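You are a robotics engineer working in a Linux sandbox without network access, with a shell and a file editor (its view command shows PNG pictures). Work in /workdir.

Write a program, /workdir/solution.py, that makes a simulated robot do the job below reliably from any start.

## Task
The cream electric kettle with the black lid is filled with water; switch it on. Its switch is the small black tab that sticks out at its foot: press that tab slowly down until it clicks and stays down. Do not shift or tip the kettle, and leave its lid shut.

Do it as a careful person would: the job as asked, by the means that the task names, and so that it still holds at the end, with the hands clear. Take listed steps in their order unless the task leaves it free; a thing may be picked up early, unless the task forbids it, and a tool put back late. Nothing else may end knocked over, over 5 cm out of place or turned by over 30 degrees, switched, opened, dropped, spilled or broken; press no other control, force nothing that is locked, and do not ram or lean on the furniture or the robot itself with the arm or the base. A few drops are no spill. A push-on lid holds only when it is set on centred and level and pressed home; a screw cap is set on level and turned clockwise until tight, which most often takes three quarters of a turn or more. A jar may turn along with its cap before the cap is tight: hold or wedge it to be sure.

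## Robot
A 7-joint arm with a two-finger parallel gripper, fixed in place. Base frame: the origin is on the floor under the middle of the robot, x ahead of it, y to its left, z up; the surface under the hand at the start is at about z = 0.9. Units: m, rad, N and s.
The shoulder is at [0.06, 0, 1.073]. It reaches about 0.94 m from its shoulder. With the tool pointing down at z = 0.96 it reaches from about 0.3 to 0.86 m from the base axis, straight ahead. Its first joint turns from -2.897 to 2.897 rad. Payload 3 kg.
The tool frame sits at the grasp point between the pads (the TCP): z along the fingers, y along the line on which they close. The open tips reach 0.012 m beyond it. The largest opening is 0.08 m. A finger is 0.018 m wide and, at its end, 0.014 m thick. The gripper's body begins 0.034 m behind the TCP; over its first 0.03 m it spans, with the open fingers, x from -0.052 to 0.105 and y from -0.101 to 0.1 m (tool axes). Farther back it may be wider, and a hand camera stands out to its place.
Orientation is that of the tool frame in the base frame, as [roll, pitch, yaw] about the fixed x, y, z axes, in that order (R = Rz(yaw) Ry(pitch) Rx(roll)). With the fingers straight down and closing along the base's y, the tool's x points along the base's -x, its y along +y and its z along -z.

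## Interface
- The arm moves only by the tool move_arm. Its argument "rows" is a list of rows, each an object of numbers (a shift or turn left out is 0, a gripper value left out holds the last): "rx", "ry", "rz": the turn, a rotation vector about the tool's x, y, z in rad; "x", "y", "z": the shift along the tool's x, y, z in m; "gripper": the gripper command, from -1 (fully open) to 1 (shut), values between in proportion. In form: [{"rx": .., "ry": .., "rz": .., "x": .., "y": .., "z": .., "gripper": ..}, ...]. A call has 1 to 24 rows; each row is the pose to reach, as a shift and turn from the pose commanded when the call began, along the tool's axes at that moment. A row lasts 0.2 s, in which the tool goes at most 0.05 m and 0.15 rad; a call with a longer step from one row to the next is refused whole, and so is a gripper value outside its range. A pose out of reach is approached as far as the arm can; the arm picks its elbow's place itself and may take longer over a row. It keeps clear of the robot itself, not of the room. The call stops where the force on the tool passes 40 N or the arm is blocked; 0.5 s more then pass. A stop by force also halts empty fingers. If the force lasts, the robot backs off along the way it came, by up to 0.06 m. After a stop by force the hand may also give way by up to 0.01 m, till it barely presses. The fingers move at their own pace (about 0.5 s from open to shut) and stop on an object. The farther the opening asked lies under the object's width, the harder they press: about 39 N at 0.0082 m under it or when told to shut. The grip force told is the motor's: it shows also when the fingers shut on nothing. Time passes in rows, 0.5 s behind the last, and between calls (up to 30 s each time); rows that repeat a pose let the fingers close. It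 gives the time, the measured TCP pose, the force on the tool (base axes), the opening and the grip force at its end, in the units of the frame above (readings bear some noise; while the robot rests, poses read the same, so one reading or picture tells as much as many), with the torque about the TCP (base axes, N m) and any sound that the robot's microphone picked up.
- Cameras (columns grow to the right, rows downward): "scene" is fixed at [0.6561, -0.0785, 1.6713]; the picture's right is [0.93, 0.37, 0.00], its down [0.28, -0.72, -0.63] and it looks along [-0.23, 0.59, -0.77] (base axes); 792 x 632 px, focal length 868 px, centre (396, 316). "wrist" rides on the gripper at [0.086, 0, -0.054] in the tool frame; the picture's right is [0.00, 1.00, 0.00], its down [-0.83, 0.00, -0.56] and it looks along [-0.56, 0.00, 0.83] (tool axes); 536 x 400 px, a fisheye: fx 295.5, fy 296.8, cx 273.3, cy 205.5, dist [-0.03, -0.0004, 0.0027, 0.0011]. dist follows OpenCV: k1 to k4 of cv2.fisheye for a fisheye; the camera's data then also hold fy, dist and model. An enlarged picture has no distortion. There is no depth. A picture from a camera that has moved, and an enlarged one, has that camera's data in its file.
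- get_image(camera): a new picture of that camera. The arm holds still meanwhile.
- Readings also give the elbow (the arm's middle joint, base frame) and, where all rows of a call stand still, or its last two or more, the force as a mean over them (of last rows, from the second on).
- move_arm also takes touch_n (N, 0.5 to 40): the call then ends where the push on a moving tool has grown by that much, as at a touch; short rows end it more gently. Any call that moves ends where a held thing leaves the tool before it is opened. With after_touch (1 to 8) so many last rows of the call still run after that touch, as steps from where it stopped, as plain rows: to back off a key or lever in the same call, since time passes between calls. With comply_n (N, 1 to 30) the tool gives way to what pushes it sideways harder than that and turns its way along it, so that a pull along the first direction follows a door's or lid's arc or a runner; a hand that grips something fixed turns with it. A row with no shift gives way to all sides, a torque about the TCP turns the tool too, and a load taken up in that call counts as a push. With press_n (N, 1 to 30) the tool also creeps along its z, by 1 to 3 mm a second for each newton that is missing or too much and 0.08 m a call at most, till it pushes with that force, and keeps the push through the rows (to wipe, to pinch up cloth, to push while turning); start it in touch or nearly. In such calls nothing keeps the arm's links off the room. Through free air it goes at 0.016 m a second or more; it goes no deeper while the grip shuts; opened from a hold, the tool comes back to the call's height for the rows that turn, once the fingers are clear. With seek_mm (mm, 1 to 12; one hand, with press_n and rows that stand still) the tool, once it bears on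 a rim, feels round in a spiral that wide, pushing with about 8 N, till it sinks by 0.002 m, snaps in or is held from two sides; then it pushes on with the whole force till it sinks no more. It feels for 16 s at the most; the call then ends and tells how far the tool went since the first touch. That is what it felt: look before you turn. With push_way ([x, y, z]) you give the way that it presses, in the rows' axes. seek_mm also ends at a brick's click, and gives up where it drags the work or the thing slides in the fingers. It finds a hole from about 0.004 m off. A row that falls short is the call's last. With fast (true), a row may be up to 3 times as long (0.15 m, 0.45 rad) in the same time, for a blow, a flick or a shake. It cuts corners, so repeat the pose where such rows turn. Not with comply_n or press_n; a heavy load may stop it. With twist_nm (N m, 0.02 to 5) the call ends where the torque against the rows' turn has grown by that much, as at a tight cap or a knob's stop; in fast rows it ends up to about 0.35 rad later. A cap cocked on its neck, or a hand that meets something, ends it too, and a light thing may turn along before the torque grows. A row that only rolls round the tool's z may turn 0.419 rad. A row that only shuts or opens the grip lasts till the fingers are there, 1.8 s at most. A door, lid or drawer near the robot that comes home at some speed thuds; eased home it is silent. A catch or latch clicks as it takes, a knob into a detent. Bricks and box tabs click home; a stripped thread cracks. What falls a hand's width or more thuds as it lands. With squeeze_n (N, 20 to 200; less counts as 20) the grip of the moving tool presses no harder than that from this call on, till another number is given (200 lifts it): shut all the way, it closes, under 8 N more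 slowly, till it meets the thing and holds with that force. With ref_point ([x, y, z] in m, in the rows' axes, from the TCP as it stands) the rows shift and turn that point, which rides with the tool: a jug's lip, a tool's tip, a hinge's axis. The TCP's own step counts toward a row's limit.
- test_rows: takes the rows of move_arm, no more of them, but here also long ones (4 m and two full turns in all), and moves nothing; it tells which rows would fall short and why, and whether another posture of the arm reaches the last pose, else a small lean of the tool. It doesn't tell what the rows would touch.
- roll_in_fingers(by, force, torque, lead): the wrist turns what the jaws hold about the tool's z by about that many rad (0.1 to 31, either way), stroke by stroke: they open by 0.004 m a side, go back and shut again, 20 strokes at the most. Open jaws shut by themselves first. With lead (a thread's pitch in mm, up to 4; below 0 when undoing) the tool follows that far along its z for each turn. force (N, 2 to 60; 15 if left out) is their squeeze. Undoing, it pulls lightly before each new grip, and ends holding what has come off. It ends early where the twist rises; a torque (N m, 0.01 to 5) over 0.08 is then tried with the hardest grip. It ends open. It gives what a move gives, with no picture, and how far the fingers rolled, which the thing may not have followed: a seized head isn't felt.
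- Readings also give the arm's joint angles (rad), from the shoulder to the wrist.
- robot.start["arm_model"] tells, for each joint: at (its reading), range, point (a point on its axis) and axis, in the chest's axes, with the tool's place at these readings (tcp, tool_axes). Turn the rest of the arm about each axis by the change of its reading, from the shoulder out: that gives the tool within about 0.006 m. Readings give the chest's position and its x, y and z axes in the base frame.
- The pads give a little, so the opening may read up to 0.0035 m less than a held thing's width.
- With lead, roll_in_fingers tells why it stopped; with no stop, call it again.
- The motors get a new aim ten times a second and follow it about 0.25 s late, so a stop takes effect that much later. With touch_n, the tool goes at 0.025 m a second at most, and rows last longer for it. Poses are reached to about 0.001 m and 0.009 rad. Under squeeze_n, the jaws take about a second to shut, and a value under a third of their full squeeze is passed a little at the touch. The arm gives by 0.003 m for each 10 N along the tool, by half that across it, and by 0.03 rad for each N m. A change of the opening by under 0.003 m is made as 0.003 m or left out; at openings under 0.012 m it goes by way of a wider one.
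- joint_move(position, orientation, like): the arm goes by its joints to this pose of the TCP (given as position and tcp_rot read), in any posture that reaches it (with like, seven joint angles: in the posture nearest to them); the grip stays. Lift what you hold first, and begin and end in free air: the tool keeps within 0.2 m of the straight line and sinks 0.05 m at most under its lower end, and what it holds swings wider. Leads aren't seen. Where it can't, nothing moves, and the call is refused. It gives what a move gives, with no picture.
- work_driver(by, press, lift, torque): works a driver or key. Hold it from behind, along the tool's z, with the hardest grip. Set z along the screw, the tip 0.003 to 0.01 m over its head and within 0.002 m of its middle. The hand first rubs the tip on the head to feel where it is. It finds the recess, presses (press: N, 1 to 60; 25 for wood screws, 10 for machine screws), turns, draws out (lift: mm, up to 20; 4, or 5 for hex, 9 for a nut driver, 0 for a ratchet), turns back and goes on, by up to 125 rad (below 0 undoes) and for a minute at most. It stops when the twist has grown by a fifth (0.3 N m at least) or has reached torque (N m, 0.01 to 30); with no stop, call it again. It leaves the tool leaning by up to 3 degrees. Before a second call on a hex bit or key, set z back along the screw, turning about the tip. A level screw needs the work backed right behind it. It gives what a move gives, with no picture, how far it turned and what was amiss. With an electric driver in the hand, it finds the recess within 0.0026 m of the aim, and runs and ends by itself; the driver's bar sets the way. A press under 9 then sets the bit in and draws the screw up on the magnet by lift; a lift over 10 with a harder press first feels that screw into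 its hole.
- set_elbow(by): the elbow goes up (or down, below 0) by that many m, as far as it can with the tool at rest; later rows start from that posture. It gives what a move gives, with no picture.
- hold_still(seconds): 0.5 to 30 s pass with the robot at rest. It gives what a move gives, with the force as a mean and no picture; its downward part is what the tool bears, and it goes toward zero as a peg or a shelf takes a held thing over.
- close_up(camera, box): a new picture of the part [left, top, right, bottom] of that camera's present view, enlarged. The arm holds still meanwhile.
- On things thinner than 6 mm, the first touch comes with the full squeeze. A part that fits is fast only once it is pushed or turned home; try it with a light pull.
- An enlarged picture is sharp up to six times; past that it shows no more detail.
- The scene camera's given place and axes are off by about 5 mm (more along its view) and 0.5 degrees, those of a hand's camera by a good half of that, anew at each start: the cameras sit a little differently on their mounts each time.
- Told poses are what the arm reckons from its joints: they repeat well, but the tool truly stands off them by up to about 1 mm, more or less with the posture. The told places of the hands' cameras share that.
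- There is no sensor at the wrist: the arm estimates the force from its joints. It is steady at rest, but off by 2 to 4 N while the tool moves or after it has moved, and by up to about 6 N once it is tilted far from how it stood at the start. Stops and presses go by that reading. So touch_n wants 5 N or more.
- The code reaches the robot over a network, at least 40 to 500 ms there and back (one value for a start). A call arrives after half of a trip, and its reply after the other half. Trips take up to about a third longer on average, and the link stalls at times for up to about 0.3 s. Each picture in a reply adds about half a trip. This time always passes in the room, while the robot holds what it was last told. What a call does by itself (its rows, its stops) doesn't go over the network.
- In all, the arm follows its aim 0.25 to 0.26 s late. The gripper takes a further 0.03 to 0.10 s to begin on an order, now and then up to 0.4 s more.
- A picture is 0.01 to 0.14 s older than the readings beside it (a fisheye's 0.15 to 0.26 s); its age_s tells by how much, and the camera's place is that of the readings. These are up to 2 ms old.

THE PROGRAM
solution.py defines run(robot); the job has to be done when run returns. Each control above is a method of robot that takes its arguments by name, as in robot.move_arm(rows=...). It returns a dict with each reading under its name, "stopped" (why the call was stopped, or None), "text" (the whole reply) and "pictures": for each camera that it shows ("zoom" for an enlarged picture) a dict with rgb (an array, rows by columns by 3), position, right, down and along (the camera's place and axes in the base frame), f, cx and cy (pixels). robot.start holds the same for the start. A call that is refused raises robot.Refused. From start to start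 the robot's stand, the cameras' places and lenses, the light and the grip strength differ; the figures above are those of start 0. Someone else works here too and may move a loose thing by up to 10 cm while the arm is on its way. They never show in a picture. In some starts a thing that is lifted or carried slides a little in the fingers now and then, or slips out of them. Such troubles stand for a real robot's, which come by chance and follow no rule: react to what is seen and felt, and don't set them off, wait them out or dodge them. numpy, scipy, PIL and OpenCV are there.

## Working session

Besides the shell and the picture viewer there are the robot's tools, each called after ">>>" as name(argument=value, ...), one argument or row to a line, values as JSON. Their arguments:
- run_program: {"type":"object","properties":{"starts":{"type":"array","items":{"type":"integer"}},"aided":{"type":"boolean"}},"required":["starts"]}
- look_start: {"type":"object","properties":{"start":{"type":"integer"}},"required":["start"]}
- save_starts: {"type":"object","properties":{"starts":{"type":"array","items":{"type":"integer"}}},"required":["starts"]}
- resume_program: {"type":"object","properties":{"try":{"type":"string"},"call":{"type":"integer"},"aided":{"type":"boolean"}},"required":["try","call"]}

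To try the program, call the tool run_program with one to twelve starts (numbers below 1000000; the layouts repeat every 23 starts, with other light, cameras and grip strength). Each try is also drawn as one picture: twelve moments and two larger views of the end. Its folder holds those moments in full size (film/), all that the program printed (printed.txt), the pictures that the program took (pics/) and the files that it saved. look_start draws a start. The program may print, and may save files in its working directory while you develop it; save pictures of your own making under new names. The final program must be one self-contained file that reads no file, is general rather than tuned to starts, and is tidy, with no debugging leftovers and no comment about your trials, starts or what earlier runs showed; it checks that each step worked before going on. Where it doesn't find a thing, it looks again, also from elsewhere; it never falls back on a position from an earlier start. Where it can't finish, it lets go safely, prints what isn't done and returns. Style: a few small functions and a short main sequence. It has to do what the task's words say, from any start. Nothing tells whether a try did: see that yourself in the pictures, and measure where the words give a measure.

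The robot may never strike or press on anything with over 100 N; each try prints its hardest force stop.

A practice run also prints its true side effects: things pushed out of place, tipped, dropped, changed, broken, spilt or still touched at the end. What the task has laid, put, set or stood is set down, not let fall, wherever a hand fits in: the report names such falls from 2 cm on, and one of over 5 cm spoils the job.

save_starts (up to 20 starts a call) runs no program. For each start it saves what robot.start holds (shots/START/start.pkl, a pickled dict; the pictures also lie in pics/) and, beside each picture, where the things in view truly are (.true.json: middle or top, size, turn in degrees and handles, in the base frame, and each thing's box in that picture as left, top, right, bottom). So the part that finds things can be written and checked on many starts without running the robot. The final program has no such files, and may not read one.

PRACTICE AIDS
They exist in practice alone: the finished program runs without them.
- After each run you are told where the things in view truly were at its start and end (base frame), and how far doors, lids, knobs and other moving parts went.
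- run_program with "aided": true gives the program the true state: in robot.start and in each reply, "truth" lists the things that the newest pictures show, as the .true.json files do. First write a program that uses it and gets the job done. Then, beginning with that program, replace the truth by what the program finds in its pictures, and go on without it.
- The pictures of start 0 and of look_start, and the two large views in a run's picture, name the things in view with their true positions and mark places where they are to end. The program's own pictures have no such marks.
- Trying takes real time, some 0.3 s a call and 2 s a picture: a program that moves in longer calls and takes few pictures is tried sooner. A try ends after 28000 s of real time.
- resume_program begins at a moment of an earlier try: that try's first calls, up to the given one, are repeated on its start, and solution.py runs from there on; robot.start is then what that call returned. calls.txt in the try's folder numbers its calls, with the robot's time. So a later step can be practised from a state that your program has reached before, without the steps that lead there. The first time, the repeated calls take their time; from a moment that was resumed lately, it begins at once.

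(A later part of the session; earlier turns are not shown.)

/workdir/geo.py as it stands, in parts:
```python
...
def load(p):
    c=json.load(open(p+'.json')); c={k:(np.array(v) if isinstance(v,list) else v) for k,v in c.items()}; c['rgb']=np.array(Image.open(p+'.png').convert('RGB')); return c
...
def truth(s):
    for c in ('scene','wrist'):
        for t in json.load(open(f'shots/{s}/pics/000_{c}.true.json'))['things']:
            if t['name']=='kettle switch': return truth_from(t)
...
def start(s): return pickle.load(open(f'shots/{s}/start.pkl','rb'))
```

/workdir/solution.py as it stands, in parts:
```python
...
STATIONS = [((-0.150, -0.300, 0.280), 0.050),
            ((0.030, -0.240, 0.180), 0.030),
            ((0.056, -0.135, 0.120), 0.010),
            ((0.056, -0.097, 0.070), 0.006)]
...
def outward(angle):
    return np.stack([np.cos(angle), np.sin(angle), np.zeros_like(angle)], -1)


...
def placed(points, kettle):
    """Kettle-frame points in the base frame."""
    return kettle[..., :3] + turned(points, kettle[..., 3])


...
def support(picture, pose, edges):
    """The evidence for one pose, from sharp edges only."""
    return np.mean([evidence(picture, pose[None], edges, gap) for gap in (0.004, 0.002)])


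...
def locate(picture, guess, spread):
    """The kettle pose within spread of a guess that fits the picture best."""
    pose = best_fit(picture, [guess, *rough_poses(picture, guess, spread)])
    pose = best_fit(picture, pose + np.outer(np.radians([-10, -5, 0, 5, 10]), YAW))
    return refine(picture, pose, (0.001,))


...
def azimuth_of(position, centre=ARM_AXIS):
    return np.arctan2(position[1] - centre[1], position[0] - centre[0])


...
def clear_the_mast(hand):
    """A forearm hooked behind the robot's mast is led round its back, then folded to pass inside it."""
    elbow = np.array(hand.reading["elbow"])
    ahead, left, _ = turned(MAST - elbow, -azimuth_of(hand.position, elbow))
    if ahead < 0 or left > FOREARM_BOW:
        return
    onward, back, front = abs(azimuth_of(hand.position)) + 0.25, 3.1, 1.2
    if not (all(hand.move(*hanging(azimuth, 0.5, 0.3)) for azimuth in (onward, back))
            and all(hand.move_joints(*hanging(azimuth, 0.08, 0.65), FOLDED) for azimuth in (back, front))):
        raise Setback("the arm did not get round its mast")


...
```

>>> run_program(
  starts=[494,352,214,487,353,436],
  aided=true,
)

```text
start 494: the program ran to its end; ended at 58 s after 31 calls; force stops 0; side effects: none; picture: runs/041_start494/film.png
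truly, at the start (base frame, m): kettle switch middle [0.22, 0.65, 0.938], turned to -0.0 degrees (shut 0.0, open 14.0); spoon middle [-0.09, 0.627, 0.992], turned -45.0 degrees; utensil crock middle [-0.096, 0.633, 0.965], turned -45.0 degrees; kettle lid middle [0.115, 0.682, 1.115], turned to -0.0 degrees (shut 0.0, open 82.0)
truly, at the end (base frame, m): kettle switch middle [0.219, 0.65, 0.928], turned to 14.0 degrees (shut 0.0, open 14.0); kettle base plug middle [0.352, 0.762, 1.04], turned -45.0 degrees; kettle lid middle [0.115, 0.682, 1.115], turned to -0.0 degrees (shut 0.0, open 82.0); kettle middle [0.135, 0.701, 1.014], turned 45.0 degrees; kettle base cord middle [0.293, 0.752, 0.926]; kettle base middle [0.114, 0.677, 0.911], turned -45.0 degrees; spoon middle [-0.09, 0.627, 0.992], turned -45.0 degrees; utensil crock middle [-0.096, 0.633, 0.965], turned -45.0 degrees
truly, parts that move: kettle switch turns from 0 (shut) to 14 (open) degrees: -0 at the start, -0 to 14 on the way, 14 at the end; kettle lid turns from 0 (shut) to 82 (open) degrees: -0 at the start, -0 to -0 on the way, -0 at the end
[0.16, -0.05, 1.38] [ 2.73 -0.62  0.05  1.1   0.07  2.66 -0.26] 11.7 None
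[0.01, -0.1, 1.38] [ 1.16 -0.61  0.    1.1   0.01  2.66 -0.03] 15.1 None
The kettle is on: its tab stays down and its lamp is lit.

start 352: the program ran to its end; ended at 65 s after 31 calls; force stops 0; side effects: none; picture: runs/041_start352/film.png
truly, at the start (base frame, m): kettle switch middle [0.22, 0.65, 0.938], turned to -0.0 degrees (shut 0.0, open 14.0); spoon middle [-0.09, 0.627, 0.992], turned -45.0 degrees; utensil crock middle [-0.096, 0.633, 0.965], turned -45.0 degrees; kettle lid middle [0.115, 0.682, 1.115], turned to -0.0 degrees (shut 0.0, open 82.0)
truly, at the end (base frame, m): kettle switch middle [0.219, 0.65, 0.928], turned to 14.0 degrees (shut 0.0, open 14.0); dishwasher wall switch middle [0.463, 0.647, 1.143], turned to 7.0 degrees (shut -7.0, open 7.0); kettle base plug middle [0.352, 0.762, 1.04], turned -45.0 degrees; kettle lid middle [0.115, 0.682, 1.115], turned to -0.0 degrees (shut 0.0, open 82.0); kettle middle [0.135, 0.701, 1.014], turned 45.0 degrees; kettle base cord middle [0.293, 0.752, 0.926]; kettle base middle [0.114, 0.677, 0.911], turned -45.0 degrees; spoon middle [-0.09, 0.627, 0.992], turned -45.0 degrees; utensil crock middle [-0.096, 0.633, 0.965], turned -45.0 degrees
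truly, parts that move: kettle switch turns from 0 (shut) to 14 (open) degrees: -0 at the start, -0 to 14 on the way, 14 at the end; kettle lid turns from 0 (shut) to 82 (open) degrees: -0 at the start, -0 to -0 on the way, -0 at the end; dishwasher wall switch turns from -7 (shut) to 7 (open) degrees: 7 at the start, 7 to 7 on the way, 7 at the end
[0.17, -0.05, 1.38] [ 2.74 -0.62  0.05  1.1   0.06  2.66 -0.27] 12.9 None
[0.01, -0.1, 1.38] [ 1.16 -0.61  0.01  1.1   0.    2.66 -0.03] 16.5 None
The kettle is on: its tab stays down and its lamp is lit.

start 214: the program ran to its end; ended at 61 s after 37 calls; force stops 0; side effects: none; picture: runs/041_start214/film.png
truly, at the start (base frame, m): kettle switch middle [0.22, 0.65, 0.938], turned to -0.0 degrees (shut 0.0, open 14.0); spoon middle [-0.09, 0.627, 0.992], turned -45.0 degrees; utensil crock middle [-0.096, 0.633, 0.965], turned -45.0 degrees; kettle lid middle [0.115, 0.682, 1.115], turned to -0.0 degrees (shut 0.0, open 82.0); kettle middle [0.135, 0.701, 1.014], turned 45.0 degrees
truly, at the end (base frame, m): kettle switch middle [0.219, 0.65, 0.928], turned to 14.0 degrees (shut 0.0, open 14.0); dishwasher wall switch middle [0.463, 0.647, 1.143], turned to 7.0 degrees (shut -7.0, open 7.0); kettle base plug middle [0.352, 0.762, 1.04], turned -45.0 degrees; kettle lid middle [0.115, 0.682, 1.115], turned to -0.0 degrees (shut 0.0, open 82.0); kettle middle [0.135, 0.701, 1.014], turned 45.0 degrees; kettle base cord middle [0.293, 0.752, 0.926]; kettle base middle [0.114, 0.677, 0.911], turned -45.0 degrees; spoon middle [-0.09, 0.627, 0.992], turned -45.0 degrees; utensil crock middle [-0.096, 0.633, 0.965], turned -45.0 degrees
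truly, parts that move: kettle switch turns from 0 (shut) to 14 (open) degrees: -0 at the start, -0 to 14 on the way, 14 at the end; kettle lid turns from 0 (shut) to 82 (open) degrees: -0 at the start, -0 to -0 on the way, -0 at the end; dishwasher wall switch turns from -7 (shut) to 7 (open) degrees: 7 at the start, 7 to 7 on the way, 7 at the end
[0.17, -0.05, 1.38] [ 2.73 -0.62  0.05  1.1   0.07  2.66 -0.27] 12.3 None
[0.01, -0.1, 1.38] [ 1.16 -0.61  0.    1.1   0.01  2.65 -0.02] 15.7 None
The kettle is on: its tab stays down and its lamp is lit.

start 487: the program ran to its end; ended at 55 s after 32 calls; force stops 0; side effects: none; picture: runs/041_start487/film.png
truly, at the start (base frame, m): kettle switch middle [0.221, 0.65, 0.938], turned to -0.0 degrees (shut 0.0, open 14.0); spoon middle [-0.09, 0.627, 0.992], turned -45.0 degrees; utensil crock middle [-0.095, 0.633, 0.965], turned -45.0 degrees; kettle lid middle [0.115, 0.682, 1.115], turned to -0.0 degrees (shut 0.0, open 82.0)
truly, at the end (base frame, m): kettle switch middle [0.22, 0.65, 0.928], turned to 14.0 degrees (shut 0.0, open 14.0); kettle base plug middle [0.352, 0.762, 1.04], turned -45.0 degrees; kettle lid middle [0.115, 0.682, 1.115], turned to -0.0 degrees (shut 0.0, open 82.0); kettle middle [0.135, 0.701, 1.014], turned 45.0 degrees; kettle base cord middle [0.293, 0.752, 0.926]; kettle base middle [0.115, 0.677, 0.911], turned -45.0 degrees; spoon middle [-0.09, 0.627, 0.992], turned -45.0 degrees; utensil crock middle [-0.095, 0.633, 0.965], turned -45.0 degrees
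truly, parts that move: kettle switch turns from 0 (shut) to 14 (open) degrees: -0 at the start, -0 to 14 on the way, 14 at the end; kettle lid turns from 0 (shut) to 82 (open) degrees: -0 at the start, -0 to -0 on the way, -0 at the end; dishwasher wall switch turns from -7 (shut) to 7 (open) degrees: 7 at the start, 7 to 7 on the way, 7 at the end
[0.17, -0.05, 1.38] [ 2.74 -0.62  0.05  1.1   0.06  2.66 -0.27] 11.8 None
[0.01, -0.1, 1.38] [ 1.16 -0.61  0.01  1.1   0.01  2.66 -0.03] 15.1 None
The kettle is on: its tab stays down and its lamp is lit.

start 353: the program ran to its end; ended at 56 s after 33 calls; force stops 0; side effects: none; picture: runs/041_start353/film.png
truly, at the start (base frame, m): kettle switch middle [0.256, 0.685, 0.938], turned to -0.0 degrees (shut 0.0, open 14.0); spoon middle [-0.054, 0.662, 0.992], turned -45.0 degrees; utensil crock middle [-0.06, 0.668, 0.965], turned -45.0 degrees
truly, at the end (base frame, m): kettle switch middle [0.255, 0.686, 0.928], turned to 14.0 degrees (shut 0.0, open 14.0); kettle base plug middle [0.387, 0.798, 1.04], turned -45.0 degrees; kettle lid middle [0.15, 0.717, 1.115], turned to -0.0 degrees (shut 0.0, open 82.0); kettle middle [0.17, 0.736, 1.014], turned 45.0 degrees; kettle base cord middle [0.328, 0.787, 0.926]; kettle base middle [0.15, 0.713, 0.911], turned -45.0 degrees; spoon middle [-0.054, 0.662, 0.992], turned -45.0 degrees; utensil crock middle [-0.06, 0.668, 0.965], turned -45.0 degrees
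truly, parts that move: kettle switch turns from 0 (shut) to 14 (open) degrees: -0 at the start, -0 to 14 on the way, 14 at the end; kettle lid turns from 0 (shut) to 82 (open) degrees: -0 at the start, -0 to -0 on the way, -0 at the end; dishwasher wall switch turns from -7 (shut) to 7 (open) degrees: 7 at the start, 7 to 7 on the way, 7 at the end
[0.17, -0.05, 1.38] [ 2.74 -0.62  0.05  1.1   0.07  2.66 -0.26] 11.8 None
[0.01, -0.1, 1.38] [ 1.15 -0.61  0.01  1.1   0.    2.66 -0.03] 15.1 None
The kettle is on: its tab stays down and its lamp is lit.

start 436: the program ran to its end; ended at 61 s after 33 calls; force stops 0; side effects: none; picture: runs/041_start436/film.png
truly, at the start (base frame, m): kettle switch middle [0.256, 0.685, 0.938], turned to -0.0 degrees (shut 0.0, open 14.0); spoon middle [-0.054, 0.662, 0.992], turned -45.0 degrees; utensil crock middle [-0.06, 0.668, 0.965], turned -45.0 degrees
truly, at the end (base frame, m): kettle switch middle [0.255, 0.686, 0.928], turned to 14.0 degrees (shut 0.0, open 14.0); kettle base plug middle [0.387, 0.798, 1.04], turned -45.0 degrees; kettle lid middle [0.15, 0.717, 1.115], turned to -0.0 degrees (shut 0.0, open 82.0); kettle middle [0.17, 0.736, 1.014], turned 45.0 degrees; kettle base cord middle [0.328, 0.787, 0.926]; kettle base middle [0.15, 0.713, 0.911], turned -45.0 degrees; spoon middle [-0.054, 0.662, 0.992], turned -45.0 degrees; utensil crock middle [-0.06, 0.668, 0.965], turned -45.0 degrees
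truly, parts that move: kettle switch turns from 0 (shut) to 14 (open) degrees: -0 at the start, -0 to 14 on the way, 14 at the end; kettle lid turns from 0 (shut) to 82 (open) degrees: -0 at the start, -0 to -0 on the way, -0 at the end
[0.17, -0.05, 1.38] [ 2.74 -0.62  0.05  1.1   0.07  2.66 -0.26] 12.5 None
[0.02, -0.1, 1.38] [ 1.16 -0.61  0.    1.1   0.    2.66 -0.03] 15.9 None
The kettle is on: its tab stays down and its lamp is lit.
```

```bash
cd /workdir && cp main_v6.py solution.py && nproc && cat > t16.py <<'EOF'
import os; os.environ['OMP_NUM_THREADS']='1'; os.environ['OPENBLAS_NUM_THREADS']='1'
from geo import *
import solution as S
from multiprocessing import Pool
def one(s):
    d=start(s); t=truth(s); out=[]
    for c in ('scene','wrist'):
        p=d['pictures'][c]; k=S.locate(p,np.append(S.ARM_AXIS,0),S.SEARCH_SPREAD); sup=S.support(p,k,S.YAW_EDGES)
        if sup>S.FOUND:
            if t is None: return (s,c,sup,np.nan,np.nan,np.nan)
            return (s,c,sup,np.linalg.norm(k[:3]-t[:3]),np.degrees((k[3]-t[3]+np.pi)%(2*np.pi)-np.pi),np.linalg.norm(S.placed(S.STATIONS[0][0],k)-S.placed(S.STATIONS[0][0],t)))
        out.append(round(sup,1))
    return (s,None,out)
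if __name__=='__main__':
    with Pool(os.cpu_count()) as P: res=P.map(one,range(300,500))
    pickle.dump(res,open('t16.pkl','wb'))
    f=[r for r in res if r[1]]
    print('found',len(f),'scene',sum(r[1]=='scene' for r in f),'not',[(r[0],r[2]) for r in res if not r[1]])
    for r in sorted(f,key=lambda r:-np.nan_to_num(r[5],nan=9))[:10]: print(r[0],r[1],np.round(r[2:],3))
EOF
timeout 570 python t16.py
```

```text
2
found 122 scene 96 not [(301, [np.float32(5.3), np.float32(10.7)]), (304, [np.float32(3.4), np.float32(0.0)]), (309, [np.float32(-7.4), np.float32(-1.9)]), (310, [np.float32(4.3), np.float32(11.9)]), (311, [np.float32(2.2), np.float32(-0.4)]), (313, [np.float32(7.1), np.float32(0.0)]), (318, [np.float32(4.9), np.float32(3.1)]), (319, [np.float32(9.0), np.float32(6.1)]), (320, [np.float32(-1.9), np.float32(3.6)]), (323, [np.float32(-4.6), np.float32(4.5)]), (327, [np.float32(3.3), np.float32(0.6)]), (328, [np.float32(1.4), np.float32(-2.9)]), (329, [np.float32(3.8), np.float32(3.0)]), (332, [np.float32(2.4), np.float32(3.7)]), (338, [np.float32(0.5), np.float32(13.6)]), (339, [np.float32(4.2), np.float32(11.6)]), (340, [np.float32(7.7), np.float32(9.0)]), (341, [np.float32(2.7), np.float32(0.4)]), (342, [np.float32(2.0), np.float32(8.5)]), (345, [np.float32(5.3), np.float32(13.1)]), (349, [np.float32(10.4), np.float32(0.0)]), (354, [np.float32(1.2), np.float32(0.4)]), (355, [np.float32(3.1), np.float32(7.3)]), (364, [np.float32(3.2), np.float32(6.1)]), (365, [np.float32(1.9), np.float32(6.7)]), (366, [np.float32(4.9), np.float32(0.3)]), (367, [np.float32(11.1), np.float32(13.7)]), (368, [np.float32(0.9), np.float32(2.8)]), (373, [np.float32(-8.0), np.float32(1.1)]), (379, [np.float32(3.9), np.float32(0.0)]), (380, [np.float32(-0.7), np.float32(2.3)]), (386,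 [np.float32(1.8), np.float32(7.2)]), (387, [np.float32(10.2), np.float32(0.0)]), (388, [np.float32(0.1), np.float32(11.1)]), (389, [np.float32(1.6), np.float32(4.1)]), (390, [np.float32(7.0), np.float32(0.0)]), (392, [np.float32(6.7), np.float32(1.5)]), (393, [np.float32(-7.8), np.float32(0.6)]), (395, [np.float32(0.5), np.float32(0.0)]), (396, [np.float32(-1.9), np.float32(6.2)]), (400, [np.float32(-1.7), np.float32(12.5)]), (402, [np.float32(-4.0), np.float32(13.6)]), (403, [np.float32(1.3), np.float32(0.1)]), (408, [np.float32(8.3), np.float32(0.0)]), (409, [np.float32(7.7), np.float32(13.6)]), (410, [np.float32(-2.9), np.float32(14.0)]), (415, [np.float32(-6.3), np.float32(0.0)]), (419, [np.float32(3.4), np.float32(9.5)]), (420, [np.float32(1.0), np.float32(13.5)]), (421, [np.float32(-8.6), np.float32(1.7)]), (423, [np.float32(0.5), np.float32(-5.9)]), (428, [np.float32(5.5), np.float32(8.3)]), (430, [np.float32(-1.6), np.float32(9.7)]), (433, [np.float32(1.8), np.float32(5.9)]), (438, [np.float32(6.9), np.float32(7.7)]), (439, [np.float32(7.2), np.float32(7.1)]), (446, [np.float32(3.4), np.float32(8.9)]), (449, [np.float32(1.8), np.float32(0.4)]), (455, [np.float32(7.2), np.float32(6.1)]), (457, [np.float32(-0.8), np.float32(7.4)]), (459, [np.float32(-0.0), np.float32(3.0)]), (464, [np.float32(3.8), np.float32(6.5)]), (466, [np.float32(4.1), np.float32(9.4)]), (470, [np.float32(2.4), np.float32(0.0)]), (472, [np.float32(2.9), np.float32(-1.7)]), (473, [np.float32(-1.0), np.float32(0.1)]), (474, [np.float32(2.8), np.float32(5.9)]), (475, [np.float32(9.8), np.float32(0.0)]), (477, [np.float32(5.8), np.float32(3.9)]), (479, [np.float32(9.9), np.float32(12.4)]), (482, [np.float32(2.5), np.float32(0.0)]), (484, [np.float32(4.4), np.float32(0.0)]), (485, [np.float32(-0.4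), np.float32(12.1)]), (488, [np.float32(2.5), np.float32(8.0)]), (490, [np.float32(2.6), np.float32(13.7)]), (492, [np.float32(3.7), np.float32(-0.1)]), (497, [np.float32(0.5), np.float32(0.0)]), (499, [np.float32(2.1), np.float32(14.0)])]
372 wrist [ 15.383   0.019 -10.562   0.054]
426 wrist [ 15.593   0.024 -11.291   0.054]
468 wrist [ 1.6490e+01  1.6000e-02 -1.1354e+01  5.4000e-02]
401 wrist [ 18.341   0.019 -11.729   0.052]
432 wrist [ 1.6862e+01  1.2000e-02 -1.0125e+01  5.0000e-02]
377 wrist [ 1.7296e+01  1.0000e-02 -9.4370e+00  4.6000e-02]
325 scene [ 3.8065e+01  2.3000e-02 -1.5830e+00  3.2000e-02]
394 wrist [ 1.640e+01  3.000e-03 -5.021e+00  2.900e-02]
363 scene [ 3.792e+01  1.900e-02 -1.104e+00  2.500e-02]
494 scene [ 3.5844e+01  1.8000e-02 -2.0210e+00  2.5000e-02]
```

```bash
cd /workdir && cat > t17.py <<'EOF'
import os; os.environ['OMP_NUM_THREADS']='1'; os.environ['OPENBLAS_NUM_THREADS']='1'
from geo import *
import solution as S
from multiprocessing import Pool
def one(s):
    d=start(s); t=truth(s); pos=np.array(d['position'])
    spot,best=S.ARM_AXIS+0.7*S.outward(S.azimuth_of(pos)),S.GLIMPSED
    for c in ('scene','wrist'):
        p=d['pictures'][c]; k=S.locate(p,np.append(S.ARM_AXIS,0),S.SEARCH_SPREAD)
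        if S.support(p,k,S.EDGES)>best: spot,best=k[:3],S.support(p,k,S.EDGES)
    return s,round(float(best),1),round(float(np.degrees(S.azimuth_of(spot)))),round(float(np.degrees(S.azimuth_of(pos)))),None if t is None else (round(float(np.linalg.norm(spot[:2]-t[:2])),2),round(float(np.degrees(S.azimuth_of(t)))))
if __name__=='__main__':
    ss=[r[0] for r in pickle.load(open('t16.pkl','rb')) if not r[1]]
    with Pool(2) as P: res=P.map(one,ss)
    print('right spot',sum(1 for r in res if r[4] and r[4][0]<0.06),'of',len(res))
    for r in res:
        if not (r[4] and r[4][0]<0.06): print(r)
EOF
timeout 570 python t17.py
```

```text
right spot 77 of 78
(354, 12.0, 30, 30, (0.65, 86))
```

```bash
cd /workdir && python - <<'EOF'
s=open('main_v6.py').read()
s=s.replace('''    onward, back, front = abs(azimuth_of(hand.position)) + 0.25, 3.1, 1.2
''','''    onward, back, front = abs(azimuth_of(hand.position)) + 0.25, 3.1, 1.2          # azimuths
''')
open('main_v6.py','w').write(s)
EOF
cp main_v6.py solution.py && python -c "import solution" && python -m pyflakes solution.py 2>/dev/null; awk 'length>120' solution.py; grep -n "print\|open(" solution.py; sed -n 183,285p solution.py
```

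```text
346:            print("The kettle is on: its tab stays down and its lamp is lit.")
349:            print(f"Setback: {setback}.")
351:    print("Not done: the kettle could not be seen to be switched on.")
    return np.percentile(tab, 96) > min(1.3 * np.median(body), 220)


# ---- Moving

def leaning(azimuth, lean):
    """Tool axes with the fingers down and the wrist leaning toward azimuth; the camera looks back from there."""
    return Rotation.from_euler("xyz", [np.pi, lean, azimuth])


def hanging(azimuth, radius, height):
    """A pose beside the arm's axis, with the fingers down and the camera on the inside."""
    return ARM_AXIS + radius * outward(azimuth) + height * UP, leaning(azimuth + np.pi, 0)


def azimuth_of(position, centre=ARM_AXIS):
    return np.arctan2(position[1] - centre[1], position[0] - centre[0])


class Hand:
    """The shut gripper, with its last readings and the stations that it came in by."""

    def __init__(self, robot):
        self.robot, self.reading, self.trail = robot, robot.start, []

    @property
    def position(self):
        return np.array(self.reading["position"])

    @property
    def axes(self):
        return Rotation.from_euler("xyz", self.reading["tcp_rot"])

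    def is_at(self, position, axes):
        return np.linalg.norm(position - self.position) < 0.006 and (self.axes.inv() * axes).magnitude() < 0.05

    def follow(self, steps, **guard):
        """Run steps (shift and turn) as rows; tells whether nothing stopped them."""
        rows = [dict(zip(("x", "y", "z", "rx", "ry", "rz"), map(float, step)), gripper=1.0) for step in steps]
        self.reading = self.robot.move_arm(rows=rows, **guard)
        return not self.reading["stopped"]

    def move(self, position, axes, **guard):
        """Go straight to a pose and come to rest; tells whether it got there."""
        for _ in range(3):
            shift = self.axes.inv().apply(position - self.position)
            turn = (self.axes.inv() * axes).as_rotvec()
            count = int(max(np.linalg.norm(shift) / 0.03, np.linalg.norm(turn) / 0.12)) + 1
            shares = np.minimum(np.arange(1, count + 2) / count, 1)[:24]
            if not self.follow(np.outer(shares, [*shift, *turn]), **guard):
                return False
            if self.is_at(position, axes):
                return True
        return False

    def move_joints(self, position, axes, posture=ELBOW_UP):
        """Go by the joints to a pose in about that posture, or else straight; tells whether it got there."""
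        azimuth, angles = azimuth_of(position), axes.as_euler("xyz")
        roll = (azimuth - angles[2] + np.pi / 4) % (2 * np.pi) - 1.25 * np.pi     # within the last joint's range
        try:
            self.reading = self.robot.joint_move(position=position.tolist(), orientation=angles.tolist(),
                                                 like=[float(azimuth), *posture, float(roll)])
        except self.robot.Refused:
            return self.move(position, axes)
        return not self.reading["stopped"] and self.is_at(position, axes)

    def swing(self, position, axes):
        """Cross free air and turn only on arrival: a hand that turns on its way sweeps more room."""
        return all(self.is_at(position, goal) or self.move_joints(position, goal) for goal in (self.axes, axes))

    def shut(self):
        self.follow(np.zeros((1, 6)))
        if self.reading["grip_width"] > 0.005:
            raise Setback("the fingers did not shut")

    def withdraw(self, station):
        """Go back out the way it came, as far as the station of that number."""
        while len(self.trail) > station:
            self.move(*self.trail.pop())


# ---- The job

def clear_the_mast(hand):
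    """A forearm hooked behind the robot's mast is led round its back, then folded to pass inside it."""
    elbow = np.array(hand.reading["elbow"])
    ahead, left, _ = turned(MAST - elbow, -azimuth_of(hand.position, elbow))
    if ahead < 0 or left > FOREARM_BOW:
        return
    onward, back, front = abs(azimuth_of(hand.position)) + 0.25, 3.1, 1.2          # azimuths
    if not (all(hand.move(*hanging(azimuth, 0.5, 0.3)) for azimuth in (onward, back))
            and all(hand.move_joints(*hanging(azimuth, 0.08, 0.65), FOLDED) for azimuth in (back, front))):
        raise Setback("the arm did not get round its mast")


def find_kettle(hand):
    """Look from where the hand is; until the kettle's yaw is clear, look again at its likeliest place."""
    spot, best = ARM_AXIS + 0.7 * outward(azimuth_of(hand.position)), GLIMPSED
    for aside in (None, -0.3, 0.3, -0.7, 0.7):
        if aside is not None:
            lookout = ARM_AXIS + 0.38 * outward(azimuth_of(spot) + aside) + 0.3 * UP
            if not hand.swing(lookout, leaning(azimuth_of(lookout, spot), LEAN)):
                continue
```

>>> run_program(
  starts=[354,363,370,309,109,214],
)

```text
start 354: the program ran to its end; ended at 52 s after 34 calls; force stops 0; side effects: none; picture: runs/042_start354/film.png
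truly, at the start (base frame, m): kettle switch middle [0.221, 0.65, 0.938], turned to -0.0 degrees (shut 0.0, open 14.0); dishwasher wall switch middle [0.463, 0.647, 1.143], turned to 7.0 degrees (shut -7.0, open 7.0)
truly, at the end (base frame, m): kettle switch middle [0.22, 0.65, 0.928], turned to 14.0 degrees (shut 0.0, open 14.0); dishwasher wall switch middle [0.463, 0.647, 1.143], turned to 7.0 degrees (shut -7.0, open 7.0); kettle base plug middle [0.352, 0.762, 1.04], turned -45.0 degrees; kettle lid middle [0.115, 0.682, 1.115], turned to -0.0 degrees (shut 0.0, open 82.0); kettle middle [0.135, 0.701, 1.014], turned 45.0 degrees; kettle base cord middle [0.293, 0.752, 0.926]; kettle base middle [0.115, 0.677, 0.911], turned -45.0 degrees; spoon middle [-0.09, 0.627, 0.992], turned -45.0 degrees; utensil crock middle [-0.095, 0.633, 0.965], turned -45.0 degrees
truly, parts that move: kettle switch turns from 0 (shut) to 14 (open) degrees: -0 at the start, -0 to 14 on the way, 14 at the end; dishwasher wall switch turns from -7 (shut) to 7 (open) degrees: 7 at the start, 7 to 7 on the way, 7 at the end; kettle lid turns from 0 (shut) to 82 (open) degrees: -0 at the start, -0 to -0 on the way, -0 at the end
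The kettle is on: its tab stays down and its lamp is lit.

start 363: the program ran to its end; ended at 57 s after 33 calls; force stops 0; side effects: none; picture: runs/042_start363/film.png
truly, at the start (base frame, m): kettle switch middle [0.256, 0.685, 0.938], turned to -0.0 degrees (shut 0.0, open 14.0); spoon middle [-0.054, 0.662, 0.992], turned -45.0 degrees; utensil crock middle [-0.06, 0.668, 0.965], turned -45.0 degrees
truly, at the end (base frame, m): kettle switch middle [0.255, 0.686, 0.928], turned to 14.0 degrees (shut 0.0, open 14.0); kettle base plug middle [0.387, 0.798, 1.04], turned -45.0 degrees; kettle lid middle [0.15, 0.717, 1.115], turned to -0.0 degrees (shut 0.0, open 82.0); kettle middle [0.17, 0.736, 1.014], turned 45.0 degrees; kettle base cord middle [0.328, 0.787, 0.926]; kettle base middle [0.15, 0.713, 0.911], turned -45.0 degrees; spoon middle [-0.054, 0.662, 0.992], turned -45.0 degrees; utensil crock middle [-0.06, 0.668, 0.965], turned -45.0 degrees
truly, parts that move: kettle switch turns from 0 (shut) to 14 (open) degrees: -0 at the start, -0 to 14 on the way, 14 at the end; kettle lid turns from 0 (shut) to 82 (open) degrees: -0 at the start, -0 to -0 on the way, -0 at the end
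The kettle is on: its tab stays down and its lamp is lit.

start 370: the program ran to its end; ended at 57 s after 32 calls; force stops 0; side effects: none; picture: runs/042_start370/film.png
truly, at the start (base frame, m): kettle switch middle [0.256, 0.685, 0.938], turned to -0.0 degrees (shut 0.0, open 14.0); spoon middle [-0.054, 0.662, 0.992], turned -45.0 degrees; utensil crock middle [-0.06, 0.668, 0.965], turned -45.0 degrees
truly, at the end (base frame, m): kettle switch middle [0.255, 0.685, 0.928], turned to 14.0 degrees (shut 0.0, open 14.0); kettle base plug middle [0.388, 0.798, 1.04], turned -45.0 degrees; kettle lid middle [0.151, 0.717, 1.115], turned to -0.0 degrees (shut 0.0, open 82.0); kettle middle [0.171, 0.736, 1.014], turned 45.0 degrees; kettle base cord middle [0.328, 0.787, 0.926]; kettle base middle [0.15, 0.713, 0.911], turned -45.0 degrees; spoon middle [-0.054, 0.662, 0.992], turned -45.0 degrees; utensil crock middle [-0.06, 0.668, 0.965], turned -45.0 degrees
truly, parts that move: kettle switch turns from 0 (shut) to 14 (open) degrees: -0 at the start, -0 to 14 on the way, 14 at the end; kettle lid turns from 0 (shut) to 82 (open) degrees: -0 at the start, -0 to -0 on the way, -0 at the end
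The kettle is on: its tab stays down and its lamp is lit.

start 309: the program ran to its end; ended at 62 s after 34 calls; force stops 0; side effects: none; picture: runs/042_start309/film.png
truly, at the start (base frame, m): kettle switch middle [0.256, 0.685, 0.938], turned to -0.0 degrees (shut 0.0, open 14.0); spoon middle [-0.054, 0.662, 0.992], turned -45.0 degrees; utensil crock middle [-0.06, 0.668, 0.965], turned -45.0 degrees
truly, at the end (base frame, m): kettle switch middle [0.255, 0.686, 0.928], turned to 14.0 degrees (shut 0.0, open 14.0); dishwasher wall switch middle [0.498, 0.682, 1.143], turned to 7.0 degrees (shut -7.0, open 7.0); kettle base plug middle [0.387, 0.798, 1.04], turned -45.0 degrees; kettle lid middle [0.15, 0.717, 1.115], turned to -0.0 degrees (shut 0.0, open 82.0); kettle middle [0.17, 0.736, 1.014], turned 45.0 degrees; kettle base cord middle [0.328, 0.787, 0.926]; kettle base middle [0.15, 0.713, 0.911], turned -45.0 degrees; spoon middle [-0.054, 0.662, 0.992], turned -45.0 degrees; utensil crock middle [-0.06, 0.668, 0.965], turned -45.0 degrees
truly, parts that move: kettle switch turns from 0 (shut) to 14 (open) degrees: -0 at the start, -0 to 14 on the way, 14 at the end; kettle lid turns from 0 (shut) to 82 (open) degrees: -0 at the start, -0 to -0 on the way, -0 at the end; dishwasher wall switch turns from -7 (shut) to 7 (open) degrees: 7 at the start, 7 to 7 on the way, 7 at the end
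The kettle is on: its tab stays down and its lamp is lit.

start 109: the program ran to its end; ended at 65 s after 34 calls; force stops 0; side effects: none; picture: runs/042_start109/film.png
truly, at the start (base frame, m): kettle switch middle [0.256, 0.685, 0.938], turned to -0.0 degrees (shut 0.0, open 14.0); spoon middle [-0.054, 0.662, 0.992], turned -45.0 degrees; utensil crock middle [-0.06, 0.668, 0.965], turned -45.0 degrees
truly, at the end (base frame, m): kettle switch middle [0.255, 0.685, 0.928], turned to 14.0 degrees (shut 0.0, open 14.0); kettle base plug middle [0.388, 0.798, 1.04], turned -45.0 degrees; kettle lid middle [0.151, 0.717, 1.115], turned to -0.0 degrees (shut 0.0, open 82.0); kettle middle [0.171, 0.736, 1.014], turned 45.0 degrees; kettle base cord middle [0.328, 0.787, 0.926]; kettle base middle [0.15, 0.713, 0.911], turned -45.0 degrees; spoon middle [-0.054, 0.662, 0.992], turned -45.0 degrees; utensil crock middle [-0.06, 0.668, 0.965], turned -45.0 degrees
truly, parts that move: kettle switch turns from 0 (shut) to 14 (open) degrees: -0 at the start, -0 to 14 on the way, 14 at the end; kettle lid turns from 0 (shut) to 82 (open) degrees: -0 at the start, -0 to -0 on the way, -0 at the end; dishwasher wall switch turns from -7 (shut) to 7 (open) degrees: 7 at the start, 7 to 7 on the way, 7 at the end
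The kettle is on: its tab stays down and its lamp is lit.

start 214: the program ran to its end; ended at 62 s after 38 calls; force stops 0; side effects: none; picture: runs/042_start214/film.png
truly, at the start (base frame, m): kettle switch middle [0.22, 0.65, 0.938], turned to -0.0 degrees (shut 0.0, open 14.0); spoon middle [-0.09, 0.627, 0.992], turned -45.0 degrees; utensil crock middle [-0.096, 0.633, 0.965], turned -45.0 degrees; kettle lid middle [0.115, 0.682, 1.115], turned to -0.0 degrees (shut 0.0, open 82.0); kettle middle [0.135, 0.701, 1.014], turned 45.0 degrees
truly, at the end (base frame, m): kettle switch middle [0.219, 0.65, 0.928], turned to 14.0 degrees (shut 0.0, open 14.0); dishwasher wall switch middle [0.463, 0.647, 1.143], turned to 7.0 degrees (shut -7.0, open 7.0); kettle base plug middle [0.352, 0.762, 1.04], turned -45.0 degrees; kettle lid middle [0.115, 0.682, 1.115], turned to -0.0 degrees (shut 0.0, open 82.0); kettle middle [0.135, 0.701, 1.014], turned 45.0 degrees; kettle base cord middle [0.293, 0.752, 0.926]; kettle base middle [0.114, 0.677, 0.911], turned -45.0 degrees; spoon middle [-0.09, 0.627, 0.992], turned -45.0 degrees; utensil crock middle [-0.096, 0.633, 0.965], turned -45.0 degrees
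truly, parts that move: kettle switch turns from 0 (shut) to 14 (open) degrees: -0 at the start, -0 to 14 on the way, 14 at the end; kettle lid turns from 0 (shut) to 82 (open) degrees: -0 at the start, -0 to -0 on the way, -0 at the end; dishwasher wall switch turns from -7 (shut) to 7 (open) degrees: 7 at the start, 7 to 7 on the way, 7 at the end
The kettle is on: its tab stays down and its lamp is lit.
```

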